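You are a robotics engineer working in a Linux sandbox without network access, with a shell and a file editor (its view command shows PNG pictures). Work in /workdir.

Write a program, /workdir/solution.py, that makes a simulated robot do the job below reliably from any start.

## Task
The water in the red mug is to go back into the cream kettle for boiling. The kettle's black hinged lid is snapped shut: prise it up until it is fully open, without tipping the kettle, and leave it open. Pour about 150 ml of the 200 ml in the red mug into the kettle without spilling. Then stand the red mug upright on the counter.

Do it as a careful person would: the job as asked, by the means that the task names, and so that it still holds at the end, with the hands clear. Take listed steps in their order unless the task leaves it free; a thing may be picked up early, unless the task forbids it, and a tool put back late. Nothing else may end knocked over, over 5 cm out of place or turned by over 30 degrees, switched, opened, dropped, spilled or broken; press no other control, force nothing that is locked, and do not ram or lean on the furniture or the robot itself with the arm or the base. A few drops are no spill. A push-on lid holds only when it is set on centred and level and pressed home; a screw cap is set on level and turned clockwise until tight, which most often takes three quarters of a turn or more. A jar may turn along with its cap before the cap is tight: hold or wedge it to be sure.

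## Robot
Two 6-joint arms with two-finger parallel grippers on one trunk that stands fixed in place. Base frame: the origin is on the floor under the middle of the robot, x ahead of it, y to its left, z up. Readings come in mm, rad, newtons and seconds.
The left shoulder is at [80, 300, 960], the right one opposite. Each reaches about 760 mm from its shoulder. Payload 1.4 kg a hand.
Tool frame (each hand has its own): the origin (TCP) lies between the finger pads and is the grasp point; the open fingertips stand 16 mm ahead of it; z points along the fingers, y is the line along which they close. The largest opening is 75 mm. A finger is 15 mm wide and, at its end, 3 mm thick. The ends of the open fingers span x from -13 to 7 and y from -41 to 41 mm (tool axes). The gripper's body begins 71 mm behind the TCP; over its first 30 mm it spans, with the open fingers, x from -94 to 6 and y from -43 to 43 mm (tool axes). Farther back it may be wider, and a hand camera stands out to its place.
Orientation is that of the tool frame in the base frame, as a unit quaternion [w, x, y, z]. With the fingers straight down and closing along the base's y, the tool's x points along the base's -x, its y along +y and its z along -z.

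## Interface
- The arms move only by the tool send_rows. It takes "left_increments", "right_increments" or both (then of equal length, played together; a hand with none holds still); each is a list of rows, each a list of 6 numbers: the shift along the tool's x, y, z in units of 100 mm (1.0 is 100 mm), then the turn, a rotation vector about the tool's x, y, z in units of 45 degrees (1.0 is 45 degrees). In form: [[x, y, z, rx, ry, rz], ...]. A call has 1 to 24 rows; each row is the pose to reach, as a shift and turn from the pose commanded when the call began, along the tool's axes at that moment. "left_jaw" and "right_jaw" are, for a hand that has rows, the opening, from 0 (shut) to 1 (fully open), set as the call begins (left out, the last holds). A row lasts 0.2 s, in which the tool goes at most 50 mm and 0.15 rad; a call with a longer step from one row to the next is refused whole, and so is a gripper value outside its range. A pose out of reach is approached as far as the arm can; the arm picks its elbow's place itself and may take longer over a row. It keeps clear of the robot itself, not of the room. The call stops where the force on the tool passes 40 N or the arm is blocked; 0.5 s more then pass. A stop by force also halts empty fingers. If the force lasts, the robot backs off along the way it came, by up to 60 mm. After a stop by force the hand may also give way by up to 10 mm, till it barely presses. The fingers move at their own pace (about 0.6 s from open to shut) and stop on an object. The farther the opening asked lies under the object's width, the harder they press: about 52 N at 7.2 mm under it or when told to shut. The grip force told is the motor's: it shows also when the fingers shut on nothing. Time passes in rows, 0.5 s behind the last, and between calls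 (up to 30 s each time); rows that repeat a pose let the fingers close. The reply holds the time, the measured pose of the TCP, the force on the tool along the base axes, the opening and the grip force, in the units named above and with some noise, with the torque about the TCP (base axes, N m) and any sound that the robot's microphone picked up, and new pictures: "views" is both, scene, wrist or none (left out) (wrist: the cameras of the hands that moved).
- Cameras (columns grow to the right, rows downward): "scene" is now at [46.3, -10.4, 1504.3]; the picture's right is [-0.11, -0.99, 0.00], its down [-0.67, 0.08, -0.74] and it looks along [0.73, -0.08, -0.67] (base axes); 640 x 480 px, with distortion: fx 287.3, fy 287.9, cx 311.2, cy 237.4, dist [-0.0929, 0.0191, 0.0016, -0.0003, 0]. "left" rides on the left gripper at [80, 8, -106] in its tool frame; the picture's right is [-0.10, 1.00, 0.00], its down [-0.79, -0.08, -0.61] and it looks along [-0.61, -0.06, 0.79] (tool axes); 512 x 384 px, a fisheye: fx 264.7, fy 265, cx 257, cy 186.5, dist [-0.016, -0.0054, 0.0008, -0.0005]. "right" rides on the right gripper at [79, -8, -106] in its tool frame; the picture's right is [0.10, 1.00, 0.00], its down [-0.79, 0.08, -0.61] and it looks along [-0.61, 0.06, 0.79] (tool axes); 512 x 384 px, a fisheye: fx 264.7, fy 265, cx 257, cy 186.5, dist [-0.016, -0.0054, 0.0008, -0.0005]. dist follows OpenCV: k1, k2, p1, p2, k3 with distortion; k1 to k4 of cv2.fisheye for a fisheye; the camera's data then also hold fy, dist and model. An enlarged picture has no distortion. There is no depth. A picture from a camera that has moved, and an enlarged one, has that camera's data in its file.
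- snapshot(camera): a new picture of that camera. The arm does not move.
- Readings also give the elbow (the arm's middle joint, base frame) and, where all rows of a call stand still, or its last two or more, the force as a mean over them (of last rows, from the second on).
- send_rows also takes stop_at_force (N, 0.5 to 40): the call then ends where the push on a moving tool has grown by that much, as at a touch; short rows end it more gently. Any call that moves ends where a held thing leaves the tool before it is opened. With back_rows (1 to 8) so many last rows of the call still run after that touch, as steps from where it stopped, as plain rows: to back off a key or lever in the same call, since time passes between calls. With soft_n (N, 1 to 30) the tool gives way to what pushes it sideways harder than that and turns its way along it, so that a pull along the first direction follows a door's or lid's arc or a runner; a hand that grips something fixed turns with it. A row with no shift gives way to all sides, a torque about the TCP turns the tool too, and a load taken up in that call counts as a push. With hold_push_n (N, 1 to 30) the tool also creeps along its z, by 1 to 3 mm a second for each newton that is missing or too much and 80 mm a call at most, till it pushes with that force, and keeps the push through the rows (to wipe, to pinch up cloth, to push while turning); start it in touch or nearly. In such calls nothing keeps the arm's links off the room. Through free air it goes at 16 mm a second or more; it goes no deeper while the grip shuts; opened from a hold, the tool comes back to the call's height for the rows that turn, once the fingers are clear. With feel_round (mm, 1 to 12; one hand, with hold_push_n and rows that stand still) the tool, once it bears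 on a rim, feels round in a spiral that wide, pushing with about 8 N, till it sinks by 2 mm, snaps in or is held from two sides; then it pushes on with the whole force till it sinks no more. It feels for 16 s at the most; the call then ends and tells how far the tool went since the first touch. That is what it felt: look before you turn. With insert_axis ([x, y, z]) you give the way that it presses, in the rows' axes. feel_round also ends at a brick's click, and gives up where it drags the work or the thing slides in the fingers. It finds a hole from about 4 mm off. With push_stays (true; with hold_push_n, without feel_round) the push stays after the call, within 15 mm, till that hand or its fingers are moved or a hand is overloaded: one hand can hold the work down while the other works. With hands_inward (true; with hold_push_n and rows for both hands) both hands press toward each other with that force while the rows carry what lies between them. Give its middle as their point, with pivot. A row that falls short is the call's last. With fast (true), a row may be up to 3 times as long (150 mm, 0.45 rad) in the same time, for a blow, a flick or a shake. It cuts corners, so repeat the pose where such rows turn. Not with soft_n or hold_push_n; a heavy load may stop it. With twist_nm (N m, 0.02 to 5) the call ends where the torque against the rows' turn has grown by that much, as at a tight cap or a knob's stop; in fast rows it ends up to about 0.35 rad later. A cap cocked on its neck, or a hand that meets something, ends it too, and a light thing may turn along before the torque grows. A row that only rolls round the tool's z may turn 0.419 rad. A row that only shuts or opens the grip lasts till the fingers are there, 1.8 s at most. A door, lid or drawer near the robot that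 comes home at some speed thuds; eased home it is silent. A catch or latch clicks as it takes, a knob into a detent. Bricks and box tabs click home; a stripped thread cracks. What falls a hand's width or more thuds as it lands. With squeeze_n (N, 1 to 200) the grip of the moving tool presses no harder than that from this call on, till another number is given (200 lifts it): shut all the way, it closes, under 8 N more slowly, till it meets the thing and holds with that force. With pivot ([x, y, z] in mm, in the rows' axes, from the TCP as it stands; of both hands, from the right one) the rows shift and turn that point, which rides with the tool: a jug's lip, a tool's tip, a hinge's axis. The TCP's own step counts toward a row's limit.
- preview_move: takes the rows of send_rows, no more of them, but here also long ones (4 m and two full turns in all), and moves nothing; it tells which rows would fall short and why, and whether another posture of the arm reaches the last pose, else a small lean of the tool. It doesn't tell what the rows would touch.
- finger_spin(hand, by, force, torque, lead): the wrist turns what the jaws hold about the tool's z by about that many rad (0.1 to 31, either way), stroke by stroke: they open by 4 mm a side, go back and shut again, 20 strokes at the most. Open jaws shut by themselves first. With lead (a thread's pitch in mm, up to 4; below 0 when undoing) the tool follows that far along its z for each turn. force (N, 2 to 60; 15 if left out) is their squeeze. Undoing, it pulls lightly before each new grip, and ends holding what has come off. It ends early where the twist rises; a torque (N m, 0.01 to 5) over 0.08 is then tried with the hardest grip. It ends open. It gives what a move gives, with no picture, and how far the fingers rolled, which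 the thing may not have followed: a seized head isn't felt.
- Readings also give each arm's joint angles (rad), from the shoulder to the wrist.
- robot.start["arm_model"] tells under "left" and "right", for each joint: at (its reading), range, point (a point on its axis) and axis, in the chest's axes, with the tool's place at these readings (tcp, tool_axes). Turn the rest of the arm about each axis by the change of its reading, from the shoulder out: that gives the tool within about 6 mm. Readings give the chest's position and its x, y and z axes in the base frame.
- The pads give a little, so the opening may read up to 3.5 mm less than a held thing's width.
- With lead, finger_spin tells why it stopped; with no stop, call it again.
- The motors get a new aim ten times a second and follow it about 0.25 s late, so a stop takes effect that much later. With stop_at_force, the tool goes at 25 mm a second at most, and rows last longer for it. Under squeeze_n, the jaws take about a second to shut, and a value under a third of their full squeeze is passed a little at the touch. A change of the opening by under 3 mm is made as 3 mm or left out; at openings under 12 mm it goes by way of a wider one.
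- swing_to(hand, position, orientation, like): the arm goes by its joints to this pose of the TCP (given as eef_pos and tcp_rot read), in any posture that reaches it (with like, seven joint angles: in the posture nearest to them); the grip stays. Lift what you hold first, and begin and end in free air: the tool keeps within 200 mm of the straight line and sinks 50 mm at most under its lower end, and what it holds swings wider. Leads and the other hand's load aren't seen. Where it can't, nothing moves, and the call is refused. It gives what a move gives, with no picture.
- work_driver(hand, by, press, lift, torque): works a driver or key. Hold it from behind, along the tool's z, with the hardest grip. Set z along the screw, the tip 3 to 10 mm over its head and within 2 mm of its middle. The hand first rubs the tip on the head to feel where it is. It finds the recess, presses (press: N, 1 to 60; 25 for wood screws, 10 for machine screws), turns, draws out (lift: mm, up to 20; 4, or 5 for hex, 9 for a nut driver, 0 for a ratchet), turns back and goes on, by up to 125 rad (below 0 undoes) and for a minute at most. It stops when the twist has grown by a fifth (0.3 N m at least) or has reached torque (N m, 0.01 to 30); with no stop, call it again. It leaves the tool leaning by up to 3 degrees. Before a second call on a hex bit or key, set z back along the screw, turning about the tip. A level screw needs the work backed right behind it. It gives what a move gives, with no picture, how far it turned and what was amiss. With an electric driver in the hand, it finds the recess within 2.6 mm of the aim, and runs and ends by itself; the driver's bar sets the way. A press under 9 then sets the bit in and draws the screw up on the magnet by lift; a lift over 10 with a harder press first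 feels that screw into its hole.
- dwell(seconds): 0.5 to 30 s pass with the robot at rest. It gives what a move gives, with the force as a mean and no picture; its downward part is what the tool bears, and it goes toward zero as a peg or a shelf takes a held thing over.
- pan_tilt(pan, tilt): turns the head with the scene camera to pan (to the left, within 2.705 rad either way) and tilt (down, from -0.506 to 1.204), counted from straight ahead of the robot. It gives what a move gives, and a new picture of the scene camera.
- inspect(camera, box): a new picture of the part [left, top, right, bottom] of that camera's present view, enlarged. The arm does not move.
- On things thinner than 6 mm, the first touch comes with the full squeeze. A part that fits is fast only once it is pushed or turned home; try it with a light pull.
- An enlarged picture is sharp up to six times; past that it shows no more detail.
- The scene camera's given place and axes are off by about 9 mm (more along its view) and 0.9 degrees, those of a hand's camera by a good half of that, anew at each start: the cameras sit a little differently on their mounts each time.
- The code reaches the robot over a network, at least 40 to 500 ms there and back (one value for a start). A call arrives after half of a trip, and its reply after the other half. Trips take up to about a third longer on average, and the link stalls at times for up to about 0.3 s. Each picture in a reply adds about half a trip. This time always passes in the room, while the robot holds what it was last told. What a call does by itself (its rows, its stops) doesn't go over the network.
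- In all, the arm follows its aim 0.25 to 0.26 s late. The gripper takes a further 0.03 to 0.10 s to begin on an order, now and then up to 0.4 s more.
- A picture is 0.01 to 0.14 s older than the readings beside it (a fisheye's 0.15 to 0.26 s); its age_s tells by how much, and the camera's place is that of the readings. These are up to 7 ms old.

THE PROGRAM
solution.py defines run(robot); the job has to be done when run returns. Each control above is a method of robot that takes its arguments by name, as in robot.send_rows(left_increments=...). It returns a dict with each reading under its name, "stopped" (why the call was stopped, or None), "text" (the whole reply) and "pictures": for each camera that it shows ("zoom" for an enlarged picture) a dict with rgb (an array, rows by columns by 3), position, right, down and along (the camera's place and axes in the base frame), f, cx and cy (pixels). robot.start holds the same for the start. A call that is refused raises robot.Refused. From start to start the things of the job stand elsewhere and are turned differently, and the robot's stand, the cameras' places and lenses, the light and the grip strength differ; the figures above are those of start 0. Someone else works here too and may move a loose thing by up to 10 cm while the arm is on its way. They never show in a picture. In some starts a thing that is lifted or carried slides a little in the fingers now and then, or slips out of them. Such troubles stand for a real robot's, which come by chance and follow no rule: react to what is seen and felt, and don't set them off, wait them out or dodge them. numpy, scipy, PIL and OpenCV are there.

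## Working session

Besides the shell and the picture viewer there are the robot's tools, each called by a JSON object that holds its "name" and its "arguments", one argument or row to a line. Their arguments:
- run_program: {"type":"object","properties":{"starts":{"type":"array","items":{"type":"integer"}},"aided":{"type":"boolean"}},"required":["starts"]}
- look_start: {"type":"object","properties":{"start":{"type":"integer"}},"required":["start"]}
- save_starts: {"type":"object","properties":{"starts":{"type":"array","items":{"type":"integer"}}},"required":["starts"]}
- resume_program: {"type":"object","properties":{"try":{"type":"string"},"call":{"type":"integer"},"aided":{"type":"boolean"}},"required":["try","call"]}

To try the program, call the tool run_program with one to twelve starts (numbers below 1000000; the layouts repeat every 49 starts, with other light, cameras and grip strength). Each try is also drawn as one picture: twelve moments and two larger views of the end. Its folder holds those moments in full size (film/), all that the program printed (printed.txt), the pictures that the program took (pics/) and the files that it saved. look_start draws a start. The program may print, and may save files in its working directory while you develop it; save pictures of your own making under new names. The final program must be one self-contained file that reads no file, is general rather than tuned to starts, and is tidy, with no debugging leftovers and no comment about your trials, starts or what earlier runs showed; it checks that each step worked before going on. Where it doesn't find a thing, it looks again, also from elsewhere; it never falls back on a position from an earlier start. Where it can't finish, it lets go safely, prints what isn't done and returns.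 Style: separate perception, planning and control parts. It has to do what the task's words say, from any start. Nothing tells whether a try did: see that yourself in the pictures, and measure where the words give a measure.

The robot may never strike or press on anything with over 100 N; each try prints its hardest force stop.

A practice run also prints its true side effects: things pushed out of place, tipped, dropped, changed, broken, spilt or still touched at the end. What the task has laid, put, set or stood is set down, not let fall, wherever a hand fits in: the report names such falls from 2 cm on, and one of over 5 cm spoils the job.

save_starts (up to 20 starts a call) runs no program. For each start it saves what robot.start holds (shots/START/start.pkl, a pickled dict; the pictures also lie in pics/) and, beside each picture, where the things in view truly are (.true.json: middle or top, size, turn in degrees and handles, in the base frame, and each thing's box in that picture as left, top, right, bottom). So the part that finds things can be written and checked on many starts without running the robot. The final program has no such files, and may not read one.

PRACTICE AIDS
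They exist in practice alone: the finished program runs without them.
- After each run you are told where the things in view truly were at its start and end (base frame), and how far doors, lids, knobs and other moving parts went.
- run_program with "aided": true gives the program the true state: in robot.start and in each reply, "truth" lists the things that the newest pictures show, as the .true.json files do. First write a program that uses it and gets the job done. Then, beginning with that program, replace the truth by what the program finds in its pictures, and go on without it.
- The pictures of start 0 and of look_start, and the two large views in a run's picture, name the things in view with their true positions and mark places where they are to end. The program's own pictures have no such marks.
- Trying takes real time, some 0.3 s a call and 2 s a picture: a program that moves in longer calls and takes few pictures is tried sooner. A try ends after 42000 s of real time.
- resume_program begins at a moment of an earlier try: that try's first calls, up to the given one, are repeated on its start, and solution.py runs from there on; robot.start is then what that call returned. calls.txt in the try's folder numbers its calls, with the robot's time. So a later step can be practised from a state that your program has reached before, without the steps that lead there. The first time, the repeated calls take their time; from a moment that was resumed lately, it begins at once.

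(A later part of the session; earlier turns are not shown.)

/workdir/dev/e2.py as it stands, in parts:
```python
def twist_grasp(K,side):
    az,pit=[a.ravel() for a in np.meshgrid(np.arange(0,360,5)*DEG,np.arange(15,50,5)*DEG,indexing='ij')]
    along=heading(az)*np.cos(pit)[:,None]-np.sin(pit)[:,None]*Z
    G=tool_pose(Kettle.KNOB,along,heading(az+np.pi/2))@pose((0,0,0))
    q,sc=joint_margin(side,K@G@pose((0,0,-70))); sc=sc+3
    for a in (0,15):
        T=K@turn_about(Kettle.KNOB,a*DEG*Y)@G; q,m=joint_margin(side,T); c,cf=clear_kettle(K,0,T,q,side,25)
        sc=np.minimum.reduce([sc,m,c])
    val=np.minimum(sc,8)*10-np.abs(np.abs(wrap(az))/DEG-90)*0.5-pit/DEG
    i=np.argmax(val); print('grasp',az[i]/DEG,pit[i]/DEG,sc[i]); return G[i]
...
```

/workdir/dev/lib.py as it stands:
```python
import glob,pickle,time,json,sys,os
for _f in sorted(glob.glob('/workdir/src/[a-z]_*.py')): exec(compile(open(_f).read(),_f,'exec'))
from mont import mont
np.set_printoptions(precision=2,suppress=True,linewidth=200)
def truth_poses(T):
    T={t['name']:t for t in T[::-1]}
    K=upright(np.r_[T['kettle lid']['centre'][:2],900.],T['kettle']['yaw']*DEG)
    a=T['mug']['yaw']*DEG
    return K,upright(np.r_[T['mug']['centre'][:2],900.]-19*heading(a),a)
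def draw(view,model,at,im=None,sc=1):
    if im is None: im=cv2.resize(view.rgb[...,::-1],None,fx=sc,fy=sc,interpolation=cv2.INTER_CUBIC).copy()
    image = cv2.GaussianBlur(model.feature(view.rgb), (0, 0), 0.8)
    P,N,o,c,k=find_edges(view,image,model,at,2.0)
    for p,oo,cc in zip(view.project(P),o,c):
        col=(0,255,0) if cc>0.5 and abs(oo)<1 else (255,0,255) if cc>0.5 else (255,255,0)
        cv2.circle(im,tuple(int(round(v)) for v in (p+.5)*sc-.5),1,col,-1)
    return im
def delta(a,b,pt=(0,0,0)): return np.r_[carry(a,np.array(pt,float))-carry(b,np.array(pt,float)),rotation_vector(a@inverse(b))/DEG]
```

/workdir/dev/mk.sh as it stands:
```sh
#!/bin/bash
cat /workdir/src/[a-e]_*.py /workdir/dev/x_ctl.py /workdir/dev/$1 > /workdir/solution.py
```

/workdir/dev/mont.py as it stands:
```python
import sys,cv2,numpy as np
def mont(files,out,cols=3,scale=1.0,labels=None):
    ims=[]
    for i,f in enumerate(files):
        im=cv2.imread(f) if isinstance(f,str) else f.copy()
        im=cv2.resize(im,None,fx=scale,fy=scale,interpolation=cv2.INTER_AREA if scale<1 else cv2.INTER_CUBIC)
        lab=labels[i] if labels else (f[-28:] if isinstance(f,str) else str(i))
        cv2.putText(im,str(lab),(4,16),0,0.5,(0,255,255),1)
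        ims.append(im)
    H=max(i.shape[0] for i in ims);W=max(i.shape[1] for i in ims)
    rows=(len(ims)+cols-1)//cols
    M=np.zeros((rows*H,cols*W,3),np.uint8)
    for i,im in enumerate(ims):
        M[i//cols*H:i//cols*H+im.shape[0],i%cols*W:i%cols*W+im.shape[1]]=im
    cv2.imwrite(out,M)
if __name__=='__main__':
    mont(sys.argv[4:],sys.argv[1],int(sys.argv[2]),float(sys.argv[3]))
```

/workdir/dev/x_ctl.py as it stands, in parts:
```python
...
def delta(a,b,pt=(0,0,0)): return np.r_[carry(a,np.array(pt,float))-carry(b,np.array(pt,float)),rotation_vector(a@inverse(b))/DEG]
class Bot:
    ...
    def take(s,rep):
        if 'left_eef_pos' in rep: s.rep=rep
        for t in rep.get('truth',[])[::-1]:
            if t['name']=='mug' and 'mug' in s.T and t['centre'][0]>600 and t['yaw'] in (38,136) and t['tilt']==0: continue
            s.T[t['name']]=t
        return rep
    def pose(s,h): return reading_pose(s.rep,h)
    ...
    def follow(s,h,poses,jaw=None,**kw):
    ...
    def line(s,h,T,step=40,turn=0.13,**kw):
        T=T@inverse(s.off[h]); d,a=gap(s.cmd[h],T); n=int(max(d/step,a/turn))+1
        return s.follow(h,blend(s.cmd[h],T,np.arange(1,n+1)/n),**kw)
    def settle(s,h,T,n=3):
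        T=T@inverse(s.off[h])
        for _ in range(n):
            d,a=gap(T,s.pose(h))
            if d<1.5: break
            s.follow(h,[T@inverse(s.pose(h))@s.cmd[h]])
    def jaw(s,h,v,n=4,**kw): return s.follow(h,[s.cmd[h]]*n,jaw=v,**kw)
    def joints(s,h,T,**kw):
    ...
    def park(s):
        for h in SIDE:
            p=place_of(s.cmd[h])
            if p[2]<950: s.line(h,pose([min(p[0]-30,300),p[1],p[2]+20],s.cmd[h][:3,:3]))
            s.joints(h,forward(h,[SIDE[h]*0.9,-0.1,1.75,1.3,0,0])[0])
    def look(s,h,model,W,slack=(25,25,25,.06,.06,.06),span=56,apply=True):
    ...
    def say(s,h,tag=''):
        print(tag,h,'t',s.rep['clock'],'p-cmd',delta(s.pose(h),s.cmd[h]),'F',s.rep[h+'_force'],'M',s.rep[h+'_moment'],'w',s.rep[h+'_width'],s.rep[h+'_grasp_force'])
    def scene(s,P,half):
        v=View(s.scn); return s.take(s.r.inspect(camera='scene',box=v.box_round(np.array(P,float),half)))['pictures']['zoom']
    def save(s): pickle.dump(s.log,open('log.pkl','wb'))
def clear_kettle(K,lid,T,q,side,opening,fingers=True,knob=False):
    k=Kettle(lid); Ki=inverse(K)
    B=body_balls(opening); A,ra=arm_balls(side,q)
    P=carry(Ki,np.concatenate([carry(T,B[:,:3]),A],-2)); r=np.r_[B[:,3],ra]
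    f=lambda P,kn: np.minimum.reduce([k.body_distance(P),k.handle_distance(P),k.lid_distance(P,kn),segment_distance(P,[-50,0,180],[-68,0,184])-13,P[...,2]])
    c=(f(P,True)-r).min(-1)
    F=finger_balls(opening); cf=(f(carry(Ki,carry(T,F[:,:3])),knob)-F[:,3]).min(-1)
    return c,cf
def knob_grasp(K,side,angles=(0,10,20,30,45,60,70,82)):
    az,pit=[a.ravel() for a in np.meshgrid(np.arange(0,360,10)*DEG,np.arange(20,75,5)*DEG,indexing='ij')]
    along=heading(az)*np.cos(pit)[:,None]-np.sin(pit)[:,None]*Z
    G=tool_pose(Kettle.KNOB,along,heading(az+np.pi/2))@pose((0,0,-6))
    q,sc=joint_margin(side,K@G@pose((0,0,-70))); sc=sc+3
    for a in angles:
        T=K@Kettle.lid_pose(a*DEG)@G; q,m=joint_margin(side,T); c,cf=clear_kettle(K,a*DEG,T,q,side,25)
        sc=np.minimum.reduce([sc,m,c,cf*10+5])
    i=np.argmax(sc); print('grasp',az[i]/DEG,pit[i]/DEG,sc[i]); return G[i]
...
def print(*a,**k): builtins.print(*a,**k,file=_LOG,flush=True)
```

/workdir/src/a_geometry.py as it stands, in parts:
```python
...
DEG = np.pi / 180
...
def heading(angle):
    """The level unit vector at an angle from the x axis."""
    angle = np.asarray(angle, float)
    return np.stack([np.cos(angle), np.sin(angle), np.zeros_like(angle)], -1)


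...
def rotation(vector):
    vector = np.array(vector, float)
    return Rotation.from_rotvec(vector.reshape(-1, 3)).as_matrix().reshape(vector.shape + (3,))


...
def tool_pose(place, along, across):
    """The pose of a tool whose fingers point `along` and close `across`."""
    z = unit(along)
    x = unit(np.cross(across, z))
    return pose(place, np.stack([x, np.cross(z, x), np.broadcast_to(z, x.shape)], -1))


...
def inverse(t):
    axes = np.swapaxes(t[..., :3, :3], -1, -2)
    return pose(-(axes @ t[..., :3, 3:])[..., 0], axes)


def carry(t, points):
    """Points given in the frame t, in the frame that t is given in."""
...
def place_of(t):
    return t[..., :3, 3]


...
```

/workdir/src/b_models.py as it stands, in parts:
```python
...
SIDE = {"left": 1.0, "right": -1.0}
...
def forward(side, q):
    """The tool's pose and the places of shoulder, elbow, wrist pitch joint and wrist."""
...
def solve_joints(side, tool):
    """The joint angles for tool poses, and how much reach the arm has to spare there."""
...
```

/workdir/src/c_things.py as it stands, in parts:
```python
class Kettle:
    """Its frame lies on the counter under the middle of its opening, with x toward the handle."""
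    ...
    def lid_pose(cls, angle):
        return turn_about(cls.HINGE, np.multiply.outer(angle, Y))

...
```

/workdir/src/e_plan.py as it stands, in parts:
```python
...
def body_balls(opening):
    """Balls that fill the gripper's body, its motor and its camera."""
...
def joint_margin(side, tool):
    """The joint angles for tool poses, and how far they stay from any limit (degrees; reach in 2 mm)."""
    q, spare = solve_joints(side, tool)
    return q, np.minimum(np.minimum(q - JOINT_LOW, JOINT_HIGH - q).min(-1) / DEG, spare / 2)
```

```bash
cd /workdir; python3 - <<'E'
s=open('dev/x_ctl.py').read()
s=s.replace("            s.follow(h,[T@inverse(s.pose(h))@s.cmd[h]])","            if d>25 or a>0.12: print('FAR',d,a); break\n            s.follow(h,[T@inverse(s.pose(h))@s.cmd[h]])")
s=s.replace("@pose((0,0,-6))\n","@pose((0,0,0))\n")
open('dev/x_ctl.py','w').write(s)
E
cat > dev/e3.py <<'E'
def run(robot):
    b=Bot(robot); h='left'; b.park()
    b.scn=b.take(robot.pan_tilt(pan=0.0,tilt=0.85))['pictures']['scene']
    K=b.K(); G0=knob_grasp(K,h); G=K@G0
    def st(t=''): k=b.T['kettle']; print(t,'    lid',b.T['kettle lid']['now'],'tilt',k['tilt'],'slid',delta(b.K(),K)[[0,1,5]],'F',b.rep[h+'_force'],'w',b.rep[h+'_width'])
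    b.joints(h,pose([0,0,25])@G@pose([0,0,-90])); b.look(h,Kettle(),K)
    for back,up in ((30,5),):
        P=pose([0,0,up])@G@pose([0,0,-back]); b.line(h,P); b.settle(h,P); b.look(h,Kettle(),K,span=20)
    b.line(h,G,step=10); b.settle(h,G); b.look(h,Kettle(),K,span=12); b.settle(h,G)
    b.jaw(h,0,n=5); b.say(h)
    arc=lambda x: K@Kettle.lid_pose(x*DEG)@G0@inverse(b.off[h])
    b.follow(h,[arc(x) for x in np.arange(2,21,2)]); st()
    if b.T['kettle lid']['now']>4:
        a=20
        while a<100 and b.T['kettle lid']['now']<81.5:
            n=a+(10 if a<70 else 4); b.follow(h,[arc(x) for x in np.arange(a+2,n+1,2)]); a=n; st(a)
            if a in (50,70): b.look(h,Kettle(a*DEG),K,apply=False,span=12)
        b.log.append(dict(open=b.scene(carry(K,Kettle.MIDDLE),200),T=dict(b.T)))
        for back in (0,5,10,15,20,30):
            if back: b.follow(h,[arc(a-back)]); st(('to',a-back))
            b.jaw(h,0.45,n=2); st('open'); b.take(robot.dwell(seconds=2)); st('dwell')
            if b.T['kettle lid']['now']<50: break
            b.jaw(h,0,n=4,squeeze_n=15); st('shut')
    b.save()
E
dev/mk.sh e3.py
```

```text
(no output)
```

{"name": "run_program", "arguments": {
  "starts": [17,12,29],
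  "aided": true
}}

```text
start 17: the program ran to its end; ended at 65 s after 47 calls; force stops 0; side effects: none; picture: runs/014_start17/film.png
truly, at the start (base frame, mm): kettle lid middle [544.0, 193.0, 1099.0], turned to -0.0 degrees (shut 0.0, open 82.0); mug middle [514.0, -95.0, 947.0], turned 161.0 degrees; kettle middle [548.0, 221.0, 998.0], turned 83.0 degrees; tea counter top [610.0, 50.0, 900.0], turned -90.0 degrees; sponge middle [550.0, 580.0, 916.0]; mug middle [725.0, -220.0, 947.0], turned 38.0 degrees
truly, at the end (base frame, mm): kettle lid middle [543.0, 194.0, 1102.0], turned to 2.8 degrees (shut 0.0, open 82.0); mug middle [514.0, -95.0, 947.0], turned 161.0 degrees; kettle middle [547.0, 222.0, 998.0], turned 83.0 degrees; tea counter top [610.0, 50.0, 900.0], turned -90.0 degrees; mug middle [725.0, 100.0, 947.0], turned 136.0 degrees; sponge middle [550.0, 580.0, 916.0]; kettle base middle [850.0, 418.0, 911.0], turned -90.0 degrees
truly, parts that move: kettle lid turns from 0 (shut) to 82 (open) degrees: -0 at the start, -0 to 81.8 on the way, 2.8 at the end

start 12: the program ran to its end; ended at 76 s after 42 calls; force stops 0; side effects: none; picture: runs/014_start12/film.png
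truly, at the start (base frame, mm): kettle lid middle [493.0, 74.0, 1099.0], turned to -0.0 degrees (shut 0.0, open 82.0); mug middle [409.0, -200.0, 947.0], turned 93.0 degrees; kettle middle [509.0, 97.0, 998.0], turned 55.0 degrees; tea counter top [560.0, -150.0, 900.0], turned -90.0 degrees; sponge middle [500.0, 380.0, 916.0]; kettle switch middle [602.0, 60.0, 922.0], turned to -0.0 degrees (shut 0.0, open 14.0); left tea cupboard door middle [395.0, 245.0, 477.0], turned to 0.0 degrees (shut 0.0, open 100.0); middle tea cupboard door middle [395.0, -230.0, 477.0], turned to 0.0 degrees (shut 0.0, open 100.0)
truly, at the end (base frame, mm): kettle lid middle [472.0, 67.0, 1102.0], turned to 2.9 degrees (shut 0.0, open 82.0); mug middle [409.0, -200.0, 947.0], turned 93.0 degrees; kettle middle [493.0, 86.0, 998.0], turned 43.0 degrees; tea counter top [560.0, -150.0, 900.0], turned -90.0 degrees; mug middle [750.0, -16.0, 947.0], turned 136.0 degrees; sponge middle [500.0, 380.0, 916.0]; kettle base middle [800.0, 218.0, 911.0], turned -90.0 degrees
truly, parts that move: kettle lid turns from 0 (shut) to 82 (open) degrees: -0 at the start, -0 to 82 on the way, 2.9 at the end; kettle switch turns from 0 (shut) to 14 (open) degrees: -0 at the start, -0 to -0 on the way, 0 at the end; left tea cupboard door turns from 0 (shut) to 100 (open) degrees: 0 at the start, 0 to 0 on the way, 0 at the end; middle tea cupboard door turns from 0 (shut) to 100 (open) degrees: 0 at the start, 0 to 0 on the way, 0 at the end

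start 29: the program ran to its end; ended at 30 s after 16 calls; force stops 0; side effects: kettle lid is still touched; picture: runs/014_start29/film.png
truly, at the start (base frame, mm): kettle lid middle [531.0, 119.0, 1099.0], turned to -0.0 degrees (shut 0.0, open 82.0); mug middle [385.0, -111.0, 947.0], turned -87.0 degrees; kettle middle [507.0, 105.0, 998.0], turned -149.0 degrees; tea counter top [510.0, 50.0, 900.0], turned -90.0 degrees; kettle switch middle [437.0, 175.0, 922.0], turned to -0.0 degrees (shut 0.0, open 14.0); sponge middle [450.0, 580.0, 916.0]
truly, at the end (base frame, mm): kettle lid middle [525.0, 120.0, 1100.0], turned to 0.1 degrees (shut 0.0, open 82.0); mug middle [385.0, -111.0, 947.0], turned -87.0 degrees; kettle middle [503.0, 106.0, 999.0], turned -146.0 degrees; tea counter top [510.0, 50.0, 900.0], turned -90.0 degrees; kettle switch middle [430.0, 172.0, 922.0], turned to 0.0 degrees (shut 0.0, open 14.0); mug middle [731.0, 100.0, 947.0], turned 136.0 degrees; kettle base plug middle [913.0, 230.0, 1160.0], turned -90.0 degrees; kettle base cord middle [885.0, 252.0, 973.0]; kettle base middle [750.0, 418.0, 911.0], turned -90.0 degrees; mug middle [731.0, -220.0, 947.0], turned 38.0 degrees
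truly, parts that move: kettle lid turns from 0 (shut) to 82 (open) degrees: -0 at the start, -0 to 0.1 on the way, 0.1 at the end; kettle switch turns from 0 (shut) to 14 (open) degrees: -0 at the start, -0 to -0 on the way, 0 at the end
```

```bash
cd /workdir; for s in 17 12 29; do echo == $s; grep -v '^q ' runs/014_start$s/trace.txt | cut -c1-130; done
```

```text
== 17
grasp 270.0 20.0 34.785343279965275
look left 0.83 off(tool) [  3.    3.4 -10.3   1.9   0.3   2.3] base [-10.2   4.7   1.    1.4   0.1  -2.6]
look left 0.88 off(tool) [ 2.4  1.3 -5.8  1.  -0.   2.5] base [-6.2  1.7 -0.4  2.  -0.2 -1.8]
look left 0.82 off(tool) [ 1.7  1.1 -3.3 -0.4 -0.7  2.1] base [-3.6  1.4 -0.5  2.  -0.9 -0.3]
 left t 25.5 p-cmd [ 3.1 -1.2 -2.9  0.2  0.   0.3] F [2.6, -1.2, 0.5] M [0.06, -0.13, 0.15] w 22.1 55.8
     lid 19.6 tilt 0 slid [ 0. -1.  0.] F [3.0, -1.7, 1.9] w 22.1
30     lid 29.6 tilt 0 slid [ 0. -1.  0.] F [1.7, -1.3, 2.2] w 22.1
40     lid 39.4 tilt 0 slid [ 0. -1.  0.] F [0.9, -2.0, -0.9] w 22.1
50     lid 50.0 tilt 0 slid [ 0. -1.  0.] F [2.8, -1.4, 2.9] w 22.1
look left 0.77 off(tool) [ 0.4  4.2 -1.8  0.7 -0.2  2.5] base [-1.5  3.  -3.1  1.9 -1.5 -0.8]
60     lid 59.6 tilt 0 slid [-1.  0.  0.] F [-3.4, -0.9, -3.1] w 22.1
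70     lid 69.8 tilt 0 slid [-0.5 -0.1  1. ] F [0.1, 0.0, 2.7] w 22.1
look left 0.58 off(tool) [-1.8  7.2 -0.8  1.1 -0.2  2. ] base [ 0.3  4.1 -6.2  1.3 -1.9 -0.3]
74     lid 73.7 tilt 0 slid [-1.  0.  0.] F [-2.5, -0.3, 1.1] w 22.1
78     lid 77.3 tilt 0 slid [-1.  1.  0.] F [2.8, 0.8, 2.7] w 22.1
82     lid 81.8 tilt 0 slid [-1.  1.  0.] F [0.6, -0.4, 2.7] w 22.1
open     lid 81.8 tilt 0 slid [-1.  1.  0.] F [-0.6, -0.2, 1.5] w 34.0
dwell     lid 81.8 tilt 0 slid [-1.  1.  0.] F [0.1, 0.2, 2.0] w 34.0
shut     lid 81.7 tilt 0 slid [-1.  1.  0.] F [-0.4, -0.2, 1.4] w 22.8
('to', 77)     lid 77.9 tilt 0 slid [-1.  1.  0.] F [-2.8, -0.1, -3.0] w 22.8
open     lid 80.8 tilt 0 slid [-1.  1.  0.] F [1.0, 0.1, -0.7] w 33.8
dwell     lid 80.8 tilt 0 slid [-1.  1.  0.] F [0.7, 1.4, -2.1] w 33.8
shut     lid 80.6 tilt 0 slid [-1.  1.  0.] F [-0.7, 0.5, 0.0] w 22.3
('to', 72)     lid 76.3 tilt 0 slid [-1.  1.  0.] F [-1.1, 0.5, 0.3] w 22.3
open     lid 75.3 tilt 0 slid [-1.  1.  0.] F [1.3, 0.2, -0.1] w 33.4
dwell     lid 75.2 tilt 0 slid [-1.  1.  0.] F [0.0, 0.4, 0.0] w 33.4
shut     lid 75.1 tilt 0 slid [-1.  1.  0.] F [0.7, 0.3, -0.1] w 22.3
('to', 67)     lid 70.2 tilt 0 slid [-1.  1.  0.] F [0.2, 0.3, 0.3] w 22.3
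open     lid 2.8 tilt 0 slid [-1.  1.  0.] F [0.7, 0.1, -1.3] w 33.4
dwell     lid 2.8 tilt 0 slid [-1.  1.  0.] F [0.8, 1.0, -0.9] w 33.4
== 12
grasp 270.0 20.0 34.37429360914039
look left 0.58 off(tool) [-13.7  -0.6 -17.1   2.1  -6.2   3.4] base [-9.2  6.  19.  -1.5 -6.5 -3.1]
look left 0.81 off(tool) [-12.4  -8.5 -18.7  -0.9  -5.1   4.2] base [-13.7  -0.6  19.7   0.9  -6.5  -0.9]
look left 0.86 off(tool) [-13.6 -11.3 -14.6  -1.8  -5.5   4.5] base [-11.8  -4.   19.3   0.9  -7.3   0.1]
 left t 32.3 p-cmd [ 2.9 -1.5 -1.3 -0.1  0.2 -0.1] F [3.0, -1.7, 2.2] M [0.04, 0.03, 0.07] w 22.1 53.0
     lid 17.0 tilt 0 slid [-0.4  1.3 -1. ] F [-2.7, 0.7, 1.0] w 22.1
30     lid 26.9 tilt 0 slid [-0.4  1.3 -1. ] F [-0.8, -0.1, 0.0] w 22.1
40     lid 36.2 tilt 0 slid [-1.8  1.6 -2. ] F [-3.1, 1.5, -0.3] w 22.1
50     lid 45.9 tilt 0 slid [-2.8  0.6 -2. ] F [-1.0, 0.8, 2.8] w 22.1
look left 0.6 off(tool) [-3.7 -9.9 -5.6  0.1 -5.6  6.8] base [-3.8  0.7 11.3  2.1 -8.2  2.7]
60     lid 55.6 tilt 0 slid [-4.6 -1.8 -4. ] F [2.8, -0.7, 3.1] w 22.1
70     lid 65.5 tilt 0 slid [-10.7  -4.8  -7. ] F [3.9, -1.0, 3.9] w 22.1
look left 0.52 off(tool) [-24.4   3.1  -1.4  -2.   -5.3   2.8] base [19.7 14.2  3.6  2.2 -2.5  5.3]
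74     lid 69.5 tilt 0 slid [-12.1  -4.5  -8. ] F [2.9, -0.6, 2.9] w 22.1
78     lid 74.0 tilt 0 slid [-14.5  -5.2  -9. ] F [2.7, -0.3, 3.7] w 22.1
82     lid 78.2 tilt 1 slid [-16.8  -5.8 -10. ] F [1.2, -0.9, 3.2] w 22.1
86     lid 82.0 tilt 1 slid [-22.2  -7.5 -11. ] F [3.1, -0.2, 3.8] w 22.1
open     lid 81.8 tilt 0 slid [-21.2  -8.5 -11. ] F [2.3, 0.2, 2.3] w 34.1
dwell     lid 81.7 tilt 0 slid [-21.2  -8.5 -11. ] F [1.4, -0.1, 2.8] w 34.1
shut     lid 80.9 tilt 0 slid [-21.2  -8.5 -11. ] F [0.4, 0.1, 0.0] w 23.1
('to', 81)     lid 76.3 tilt 0 slid [-21.5  -8.1 -12. ] F [-0.5, 0.1, -0.7] w 23.1
open     lid 75.8 tilt 0 slid [-21.5  -8.1 -12. ] F [-2.4, 0.1, -1.6] w 34.2
dwell     lid 75.8 tilt 0 slid [-21.5  -8.1 -12. ] F [-1.3, 0.0, -1.4] w 34.2
shut     lid 75.8 tilt 0 slid [-21.5  -8.1 -12. ] F [-1.1, 0.0, 0.2] w 23.1
('to', 76)     lid 70.7 tilt 0 slid [-20.5  -7.1 -12. ] F [-3.8, 1.7, 0.5] w 23.1
open     lid 2.9 tilt 0 slid [-20.5  -7.1 -12. ] F [-1.8, 0.1, -0.5] w 34.2
dwell     lid 2.9 tilt 0 slid [-20.5  -7.1 -12. ] F [-0.9, 1.6, -2.6] w 34.2
== 29
grasp 100.0 20.0 36.10987444484863
look left 0.71 off(tool) [  1.5  -7.4 -22.2  -0.6  -2.4  -2. ] base [-19.6  11.2   6.4  -2.9  -0.3   1.3]
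look left 0.74 off(tool) [  2.4  -0.8 -16.3   1.2  -2.2  -2.6] base [-10.9  11.7   3.9  -3.5   0.8  -0.2]
look left 0.72 off(tool) [  2.6  -0.3 -14.2   1.5  -2.2  -3. ] base [-9.6 10.4  3.  -3.8  1.1 -0.3]
 left t 26.8 p-cmd [ 3.8  0.5 -4.4 -0.1  0.2  0.3] F [0.0, 0.4, -0.7] M [-0.1, -0.09, -0.02] w 21.3 57.7
     lid 0.1 tilt 1 slid [-4.8  2.3  3. ] F [10.1, 1.0, 4.0] w 20.6
```

```bash
cd /workdir; cat > dev/e4.py <<'E'
def run(robot):
    b=Bot(robot); b.park(); K=b.K(); rng=np.random.default_rng(1)
    b.scn=b.take(robot.pan_tilt(pan=0.0,tilt=0.85))['pictures']['scene']
    for h,cnt in (('left',18),('right',10)):
        park=b.cmd[h].copy()
        for n in range(cnt):
            for tries in range(4000):
                az,pit,roll,d=rng.uniform(-2,2),rng.uniform(5,60)*DEG,rng.uniform(-1.7,1.7),rng.uniform(150,260)
                al=heading(az)*np.cos(pit)-np.sin(pit)*Z
                T=tool_pose(carry(K,[0,0,190])-al*d,al,heading(az+np.pi/2))@pose((0,0,0),rotation(roll*Z))@pose((0,0,0),rotation(rng.uniform(0,.35)*Y))
                q,m=joint_margin(h,T)
                if m<6 or place_of(T)[1]*SIDE[h]<-60: continue
                q0=solve_joints(h,b.cmd[h])[0]; Q=q0+(q-q0)*np.linspace(0,1,15)[:,None]; P=forward(h,Q)[0]
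                c,cf=clear_kettle(K,0,P,Q,h,75); low=carry(P,body_balls(75)[:,:3])[...,2].min()
                if min(c.min(),cf.min())>55 and low>1060 and place_of(P)[:,2].min()>1060 and (place_of(P)[:,1]*SIDE[h]).min()>-80: break
            b.off[h]=np.eye(4); b.joints(h,T); b.look(h,Kettle(),K,span=64,apply=False); b.log[-1]['dq']=q-q0
        b.joints(h,park)
    b.save()
E
dev/mk.sh e4.py
```

```text
(no output)
```

{"name": "run_program", "arguments": {
  "starts": [12,6,29,45],
  "aided": true
}}

```text
start 12: the program ran to its end; ended at 175 s after 68 calls; force stops 0; side effects: none; picture: runs/015_start12/film.png
truly, at the start (base frame, mm): kettle lid middle [493.0, 74.0, 1099.0], turned to -0.0 degrees (shut 0.0, open 82.0); mug middle [409.0, -200.0, 947.0], turned 93.0 degrees; kettle middle [509.0, 97.0, 998.0], turned 55.0 degrees; tea counter top [560.0, -150.0, 900.0], turned -90.0 degrees; sponge middle [500.0, 380.0, 916.0]; kettle switch middle [602.0, 60.0, 922.0], turned to -0.0 degrees (shut 0.0, open 14.0); left tea cupboard door middle [395.0, 245.0, 477.0], turned to 0.0 degrees (shut 0.0, open 100.0); middle tea cupboard door middle [395.0, -230.0, 477.0], turned to 0.0 degrees (shut 0.0, open 100.0)
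truly, at the end (base frame, mm): kettle lid middle [493.0, 74.0, 1099.0], turned to -0.0 degrees (shut 0.0, open 82.0); mug middle [409.0, -200.0, 947.0], turned 93.0 degrees; kettle middle [509.0, 97.0, 998.0], turned 55.0 degrees; tea counter top [560.0, -150.0, 900.0], turned -90.0 degrees; desiccant cartridge middle [-400.0, -450.0, 777.0], turned 90.0 degrees; sponge middle [500.0, 380.0, 916.0]
truly, parts that move: kettle lid turns from 0 (shut) to 82 (open) degrees: -0 at the start, -0 to -0 on the way, -0 at the end; kettle switch turns from 0 (shut) to 14 (open) degrees: -0 at the start, -0 to -0 on the way, -0 at the end; left tea cupboard door turns from 0 (shut) to 100 (open) degrees: 0 at the start, 0 to 0 on the way, 0 at the end; middle tea cupboard door turns from 0 (shut) to 100 (open) degrees: 0 at the start, 0 to 0 on the way, 0 at the end; right tea cupboard door turns from 0 (shut) to 100 (open) degrees: 0 at the start, 0 to 0 on the way, 0 at the end

start 6: the program ran to its end; ended at 149 s after 66 calls; force stops 1, the hardest at 40 N; side effects: none; picture: runs/015_start6/film.png
truly, at the start (base frame, mm): kettle lid middle [498.0, 212.0, 1099.0], turned to -0.0 degrees (shut 0.0, open 82.0); mug middle [507.0, -141.0, 947.0], turned -66.0 degrees; kettle middle [499.0, 184.0, 998.0], turned -87.0 degrees; tea counter top [560.0, 50.0, 900.0], turned -90.0 degrees; kettle switch middle [404.0, 154.0, 922.0], turned to -0.0 degrees (shut 0.0, open 14.0); sponge middle [500.0, 580.0, 916.0]; mug middle [687.0, -220.0, 947.0], turned 38.0 degrees; parts carton middle [548.0, -294.0, 533.0], turned -93.0 degrees; mug middle [687.0, 100.0, 947.0], turned 136.0 degrees; left tea cupboard door middle [395.0, 445.0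, 477.0], turned to 0.0 degrees (shut 0.0, open 100.0)
truly, at the end (base frame, mm): kettle lid middle [498.0, 212.0, 1099.0], turned to -0.0 degrees (shut 0.0, open 82.0); mug middle [507.0, -141.0, 947.0], turned -66.0 degrees; kettle middle [499.0, 184.0, 998.0], turned -87.0 degrees; tea counter top [560.0, 50.0, 900.0], turned -90.0 degrees; coffee machine switch middle [695.0, -658.0, 923.0], turned to -7.0 degrees (shut -7.0, open 7.0); coffee jug middle [751.0, -600.0, 1006.0], turned 180.0 degrees; sponge middle [500.0, 580.0, 916.0]; kettle switch middle [404.0, 154.0, 922.0], turned to -0.0 degrees (shut 0.0, open 14.0); coffee machine middle [812.0, -600.0, 1047.0], turned -90.0 degrees; coffee machine lid middle [817.0, -599.0, 1211.0], turned to -0.0 degrees (shut 0.0, open 100.0); mug middle [687.0, -220.0, 947.0], turned 38.0 degrees
truly, parts that move: kettle lid turns from 0 (shut) to 82 (open) degrees: -0 at the start, -0 to -0 on the way, -0 at the end; kettle switch turns from 0 (shut) to 14 (open) degrees: -0 at the start, -0 to -0 on the way, -0 at the end; left tea cupboard door turns from 0 (shut) to 100 (open) degrees: 0 at the start, 0 to 0 on the way, 0 at the end; coffee machine switch turns from -7 (shut) to 7 (open) degrees: -7 at the start, -7 to -7 on the way, -7 at the end; coffee machine lid turns from 0 (shut) to 100 (open) degrees: -0 at the start, -0 to -0 on the way, -0 at the end

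start 29: the program ran to its end; ended at 173 s after 65 calls; force stops 2, the hardest at 43 N; side effects: spilled 18 ml or g; kettle was pushed out of place; something was spilt; picture: runs/015_start29/film.png
truly, at the start (base frame, mm): kettle lid middle [531.0, 119.0, 1099.0], turned to -0.0 degrees (shut 0.0, open 82.0); mug middle [385.0, -111.0, 947.0], turned -87.0 degrees; kettle middle [507.0, 105.0, 998.0], turned -149.0 degrees; tea counter top [510.0, 50.0, 900.0], turned -90.0 degrees; kettle switch middle [437.0, 175.0, 922.0], turned to -0.0 degrees (shut 0.0, open 14.0); sponge middle [450.0, 580.0, 916.0]
truly, at the end (base frame, mm): kettle lid middle [579.0, 152.0, 1099.0], turned to -0.0 degrees (shut 0.0, open 82.0); mug middle [363.0, 17.0, 947.0], turned -54.0 degrees; kettle middle [557.0, 135.0, 998.0], turned -142.0 degrees; tea counter top [510.0, 50.0, 900.0], turned -90.0 degrees; coffee machine switch middle [644.0, -663.0, 923.0], turned to -7.0 degrees (shut -7.0, open 7.0); coffee jug middle [688.0, -609.0, 1006.0], turned -156.0 degrees; coffee machine middle [760.0, -602.0, 1047.0], turned -88.0 degrees; left tea cupboard door middle [345.0, 445.0, 477.0], turned to 0.0 degrees (shut 0.0, open 100.0); sponge middle [450.0, 580.0, 916.0]; coffee machine lid middle [765.0, -601.0, 1211.0], turned to -0.0 degrees (shut 0.0, open 100.0); mug middle [731.0, -220.0, 947.0], turned 38.0 degrees; coffee machine cord middle [895.0, -426.0, 972.0]; coffee machine plug middle [913.0, -400.0, 1160.0], turned -90.0 degrees; microwave cord middle [890.0, -833.0, 970.0]
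truly, parts that move: kettle lid turns from 0 (shut) to 82 (open) degrees: -0 at the start, -0 to -0 on the way, -0 at the end; kettle switch turns from 0 (shut) to 14 (open) degrees: -0 at the start, -0 to -0 on the way, 0 at the end; left tea cupboard door turns from 0 (shut) to 100 (open) degrees: 0 at the start, 0 to 0 on the way, 0 at the end; coffee machine switch turns from -7 (shut) to 7 (open) degrees: -7 at the start, -7 to -7 on the way, -7 at the end; right tea cupboard door turns from 0 (shut) to 100 (open) degrees: 0 at the start, 0 to 0 on the way, 0 at the end; coffee machine lid turns from 0 (shut) to 100 (open) degrees: -0 at the start, -0 to -0 on the way, -0 at the end

start 45: the program ran to its end; ended at 145 s after 68 calls; force stops 3, the hardest at 60 N; side effects: none; picture: runs/015_start45/film.png
truly, at the start (base frame, mm): kettle lid middle [538.0, 119.0, 1099.0], turned to -0.0 degrees (shut 0.0, open 82.0); mug middle [594.0, -216.0, 947.0], turned -10.0 degrees; kettle middle [537.0, 91.0, 998.0], turned -89.0 degrees; tea counter top [560.0, -150.0, 900.0], turned -90.0 degrees; sponge middle [500.0, 380.0, 916.0]; kettle switch middle [441.0, 65.0, 922.0], turned to -0.0 degrees (shut 0.0, open 14.0); left tea cupboard door middle [395.0, 245.0, 477.0], turned to 0.0 degrees (shut 0.0, open 100.0); middle tea cupboard door middle [395.0, -230.0, 477.0], turned to 0.0 degrees (shut 0.0, open 100.0); mug middle [750.0, -303.0, 947.0], turned 38.0 degrees
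truly, at the end (base frame, mm): kettle lid middle [538.0, 119.0, 1099.0], turned to -0.0 degrees (shut 0.0, open 82.0); mug middle [594.0, -216.0, 947.0], turned -10.0 degrees; kettle middle [537.0, 91.0, 998.0], turned -89.0 degrees; tea counter top [560.0, -150.0, 900.0], turned -90.0 degrees
truly, parts that move: kettle lid turns from 0 (shut) to 82 (open) degrees: -0 at the start, -0 to -0 on the way, -0 at the end; kettle switch turns from 0 (shut) to 14 (open) degrees: -0 at the start, -0 to -0 on the way, -0 at the end; left tea cupboard door turns from 0 (shut) to 100 (open) degrees: 0 at the start, 0 to 0 on the way, 0 at the end; middle tea cupboard door turns from 0 (shut) to 100 (open) degrees: 0 at the start, 0 to 0 on the way, 0 at the end; right tea cupboard door turns from 0 (shut) to 100 (open) degrees: 0 at the start, 0 to 0 on the way, -0 at the end
```

```bash
cd /workdir; for s in 6 29 45; do echo == $s; grep -B2 -A1 -E 'STOP|TEXT' runs/015_start$s/trace.txt | cut -c1-260 | head -24; done
```

```text
== 6
q [-51.6  -5.7 100.3  74.5   0.   -0. ] 140.16049872529965
q [ -33.2   53.2   13.8  151.8   23.8 -171. ] -316.82811410774354
   TEXT ['left hand out of reach, approached as far as the arm can: row 3 (row 3: joint 4 at its end (1 is at the shoulder); short by 11.0 mm and 0.035 rad)']
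look left 0.91 off(tool) [  1.6 -21.4  -7.9  -1.8   3.5   0.2] base [ 18.9 -10.6   7.3  -2.5   3.1   0. ]
--
look left 1.0 off(tool) [ -1.    5.1 -10.6   4.6   2.    0. ] base [ 1.   1.9 11.6 -2.5  4.4 -0. ]
q [ 33.   68.1  13.8 168.3 -45.8 -97.6] -152.1172300030754
   TEXT ['left hand out of reach, approached as far as the arm can: row 7 (row 7: joint 4 at its end (1 is at the shoulder); short by 2.0 mm and 0.052 rad)']
look left 0.0 off(tool) [-0. -0.  0.  0. -0. -0.] base [ 0. -0. -0. -0. -0.  0.]
q [ 24.5  51.1  13.8 148.1 -44.6 122.6] -161.96024580926758
   TEXT ['left hand out of reach, approached as far as the arm can: row 11 (row 11: joint 4 at its end (1 is at the shoulder); short by 4.0 mm and 0.07 rad)']
   TEXT ['left hand out of reach, approached as far as the arm can: row 2 (row 2: joint 4, 6 at its end (1 is at the shoulder); short by 5.0 mm and 0.157 rad)']
look left 0.0 off(tool) [ 0.  0. -0. -0.  0.  0.] base [ 0.  0.  0.  0. -0. -0.]
q [-53.4  51.   13.8 146.7  57.9 -92. ] -72.16854463289917
   TEXT ['left hand out of reach, approached as far as the arm can: row 12 (row 12: joint 4 at its end (1 is at the shoulder); short by 3.0 mm and 0.052 rad)', 'the left forearm leant on something, up to 32 N', 'hardest press of base, trunk or arm so far: 32 N
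   TEXT ['the left forearm leant on something, up to 32 N', 'hardest press of base, trunk or arm so far: 32 N', 'stops so far: 1', 'stopped in row 3 (left hand): the arm was blocked (forearm on something outside); the commanded pose is now the measured one']
STOPPED stopped in row 3 (left hand): the arm was blocked (forearm on something outside); the commanded pose is now the measured one
   TEXT ['the left forearm leant on something, up to 7 N', 'hardest press of base, trunk or arm so far: 32 N', 'stops so far: 1']
look left 0.0 off(tool) [-0.  0. -0.  0. -0.  0.] base [ 0. -0. -0. -0.  0. -0.]
q [ 19.9  60.8  13.8 155.4 -48.6  90.8] -187.6643311334435
   TEXT ['left hand out of reach, approached as far as the arm can: row 6 (row 6: joint 4 at its end (1 is at the shoulder); short by 6.0 mm and 0.07 rad)', 'the left forearm leant on something, up to 5 N', 'hardest press of base, trunk or arm so far: 32 N', '
   TEXT ['hardest press of base, trunk or arm so far: 32 N', 'stops so far: 1']
look left 0.0 off(tool) [-0.  0. -0.  0.  0. -0.] base [0. 0. 0. 0. 0. 0.]
q [ 17.9  48.3  13.8 136.1 -44.8  58. ] -114.50516967739998
== 29
q [-51.6  -5.7 100.3  74.5   0.   -0. ] 140.16049872529965
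q [ -37.9   56.4   13.8  150.1   20.8 -174.9] -384.01148423336724
   TEXT ['left hand out of reach, approached as far as the arm can: row 4 (row 4: joint 4 at its end (1 is at the shoulder); short by 30.0 mm and 0.105 rad)']
look left 0.0 off(tool) [ 0.  0. -0.  0. -0.  0.] base [-0. -0.  0.  0. -0. -0.]
--
look left 0.77 off(tool) [ -7.8  15.9 -24.2   0.4   0.4  -0.7] base [ 9.1  4.8 28.2 -0.3  0.5  0.8]
q [  23.    67.2   13.8  164.7  -55.1 -103.5] -139.5043757089445
   TEXT ['left hand out of reach, approached as far as the arm can: row 7 (row 7: joint 4 at its end (1 is at the shoulder); short by 6.0 mm and 0.14 rad)']
look left 0.0 off(tool) [ 0.  0. -0.  0. -0. -0.] base [ 0.  0.  0. -0. -0.  0.]
q [ 13.3  50.1  13.8 138.3 -49.8 108.1] -158.11282057271808
   TEXT ['left hand out of reach, approached as far as the arm can: row 12 (row 12: joint 4, 6 at its end (1 is at the shoulder); short by 6.0 mm and 0.14 rad)']
   TEXT ['left hand out of reach, approached as far as the arm can: row 1 (row 1: joint 4, 6 at its end (1 is at the shoulder); short by 4.0 mm and 0.14 rad)']
look left 0.0 off(tool) [ 0. -0.  0. -0.  0. -0.] base [ 0.  0.  0. -0. -0.  0.]
q [-56.4  56.6  13.8 145.   56.3 -96.6] -151.0334853694941
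   TEXT ['left hand out of reach, approached as far as the arm can: row 14 (row 14: joint 5, 6 at its end (1 is at the shoulder); short by 7.0 mm and 0.122 rad)']
look left 0.0 off(tool) [ 0.  0. -0.  0. -0.  0.] base [ 0.  0.  0. -0.  0. -0.]
q [ 10.2  60.3  13.8 147.2 -55.6  79.8] -192.3778122652459
   TEXT ['left hand out of reach, approached as far as the arm can: row 4 (row 4: joint 5, 6 at its end (1 is at the shoulder); short by 4.0 mm and 0.035 rad)']
   TEXT ["left hand out of reach, approached as far as the arm can: row 1 (row 1: the arm can't take that pose from this posture; short by 10.0 mm and 0.105 rad)"]
look left 0.0 off(tool) [ 0.  0. -0.  0. -0. -0.] base [ 0. -0.  0.  0. -0.  0.]
q [  6.1  48.   13.8 124.4 -47.3  41.4] -115.82949492460739
   TEXT ['left hand out of reach, approached as far as the arm can: row 1 (row 1: joint 6 at its end (1 is at the shoulder); short by 7.0 mm and 0.105 rad)']
look left 0.0 off(tool) [-0. -0. -0.  0.  0. -0.] base [ 0. -0. -0.  0. -0.  0.]
q [-56.6  71.6  13.8 166.5  46.5 -70.8] -242.96997718159162
== 45
q [-51.6  -5.7 100.3  74.5   0.   -0. ] 140.16049872529965
q [ -37.6   56.5   13.8  149.9   20.9 -174.7] -387.42373030765157
   TEXT ['left hand out of reach, approached as far as the arm can: row 3 (row 3: joint 4 at its end (1 is at the shoulder); short by 4.0 mm and 0.017 rad)']
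look left 0.0 off(tool) [ 0. -0.  0.  0.  0. -0.] base [ 0.  0.  0. -0. -0.  0.]
--
look left 0.5 off(tool) [  5.6 -36.5 -21.4  -2.2   0.8  -2.5] base [-30.1 -28.4  10.6   1.6  -1.    2.8]
q [  22.8   67.3   13.8  164.5  -55.3 -103.6] -143.74288425063594
   TEXT ['left hand out of reach, approached as far as the arm can: row 7 (row 7: joint 4 at its end (1 is at the shoulder); short by 5.0 mm and 0.122 rad)']
look left 0.0 off(tool) [-0.  0.  0.  0.  0.  0.] base [ 0.  0. -0.  0. -0.  0.]
q [ 13.2  50.3  13.8 137.9 -49.8 107.8] -161.77454373611045
   TEXT ['left hand out of reach, approached as far as the arm can: row 12 (row 12: joint 4, 6 at its end (1 is at the shoulder); short by 6.0 mm and 0.157 rad)']
   TEXT ['left hand out of reach, approached as far as the arm can: row 1 (row 1: joint 4, 6 at its end (1 is at the shoulder); short by 3.0 mm and 0.14 rad)']
look left 0.0 off(tool) [0. 0. 0. 0. 0. 0.] base [ 0.  0.  0.  0. -0. -0.]
q [-56.   56.7  13.8 144.4  56.5 -96. ] -153.25914101919284
   TEXT ["left hand out of reach, approached as far as the arm can: row 13 (row 13: the arm can't take that pose from this posture; short by 5.0 mm and 0.105 rad)"]
look left 0.0 off(tool) [0. 0. 0. 0. 0. 0.] base [ 0.  0.  0. -0. -0. -0.]
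q [ 10.1  60.5  13.8 146.9 -55.7  79.6] -196.64357956783704
   TEXT ['left hand out of reach, approached as far as the arm can: row 5 (row 5: joint 5, 6 at its end (1 is at the shoulder); short by 6.0 mm and 0.07 rad)']
   TEXT ['left hand out of reach, approached as far as the arm can: row 1 (row 1: joint 5 at its end (1 is at the shoulder); short by 9.0 mm and 0.122 rad)']
look left 0.0 off(tool) [ 0.  0.  0. -0. -0. -0.] base [-0.  0.  0.  0.  0. -0.]
q [  6.   48.3  13.8 124.  -47.3  41.2] -119.49587507218064
   TEXT ['left hand out of reach, approached as far as the arm can: row 1 (row 1: joint 5, 6 at its end (1 is at the shoulder); short by 7.0 mm and 0.122 rad)']
look left 0.0 off(tool) [0. 0. 0. 0. 0. 0.] base [ 0.  0.  0.  0. -0. -0.]
q [-56.2  71.7  13.8 166.3  46.8 -70.6] -245.78004880645744
```

View /workdir/runs/015_start29/film.png

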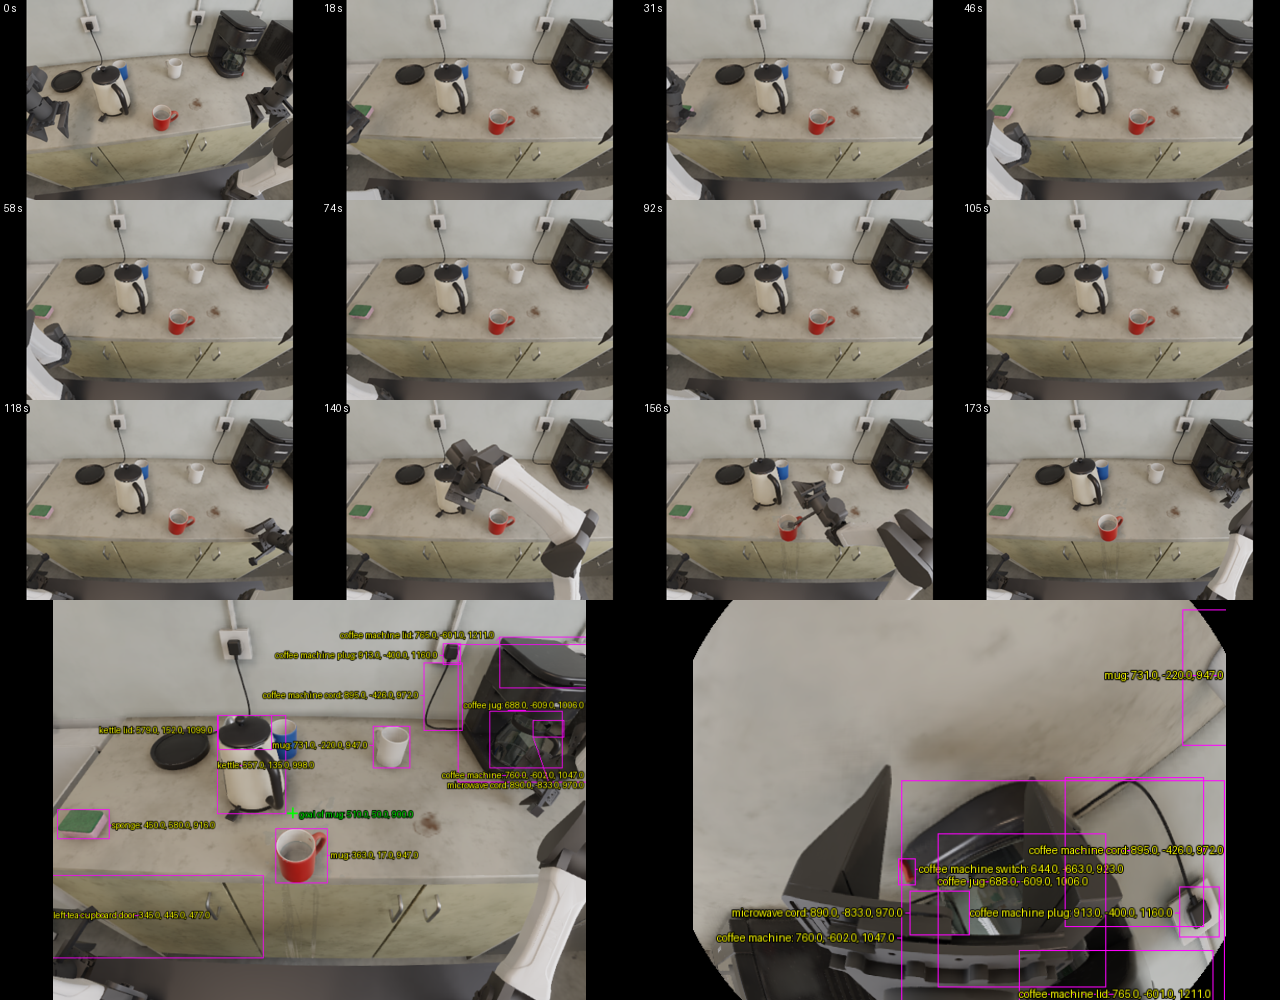

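```bash
cd /workdir; python3 - <<'E'
s=open('dev/e4.py').read()
s=s.replace("park=b.cmd[h].copy()","park=b.cmd[h].copy(); b.joints(h,forward(h,[SIDE[h]*0.3,-0.5,1.7,0.7,0,0])[0])")
s=s.replace("min()>-80: break\n","min()>-80: break\n            else: continue\n")
open('dev/e4.py','w').write(s)
E
dev/mk.sh e4.py; cat > dev/t6.py <<'E'
from lib import *
for q in ([0.9,-0.1,1.75,1.3,0,0],[0.3,-0.5,1.7,0.7,0,0],[0.5,-0.7,1.9,0.9,0,0]):
    T,J=forward('left',q); print(place_of(T),carry(T,body_balls(75)[:,:3]).min(0),J)
E
dev/r t6
```

```text
[ 212.41  492.06 1018.83] [ 144.74  406.79 1097.3 ] [[  72.43  315.67  960.  ]
 [  56.05  295.02 1222.68]
 [ 210.82  490.05 1263.11]
 [ 219.58  501.09 1190.46]]
[ 359.22  392.56 1217.06] [ 225.37  320.59 1171.93] [[  79.11  305.91  960.  ]
 [ -41.81  268.51 1191.68]
 [ 155.57  329.56 1336.38]
 [ 222.47  350.26 1312.46]]
[ 272.16  415.9  1147.32] [ 143.78  339.09 1130.93] [[  77.55  309.59  960.  ]
 [ -71.7   228.05 1161.92]
 [ 109.61  327.1  1306.62]
 [ 165.67  357.73 1269.26]]
```

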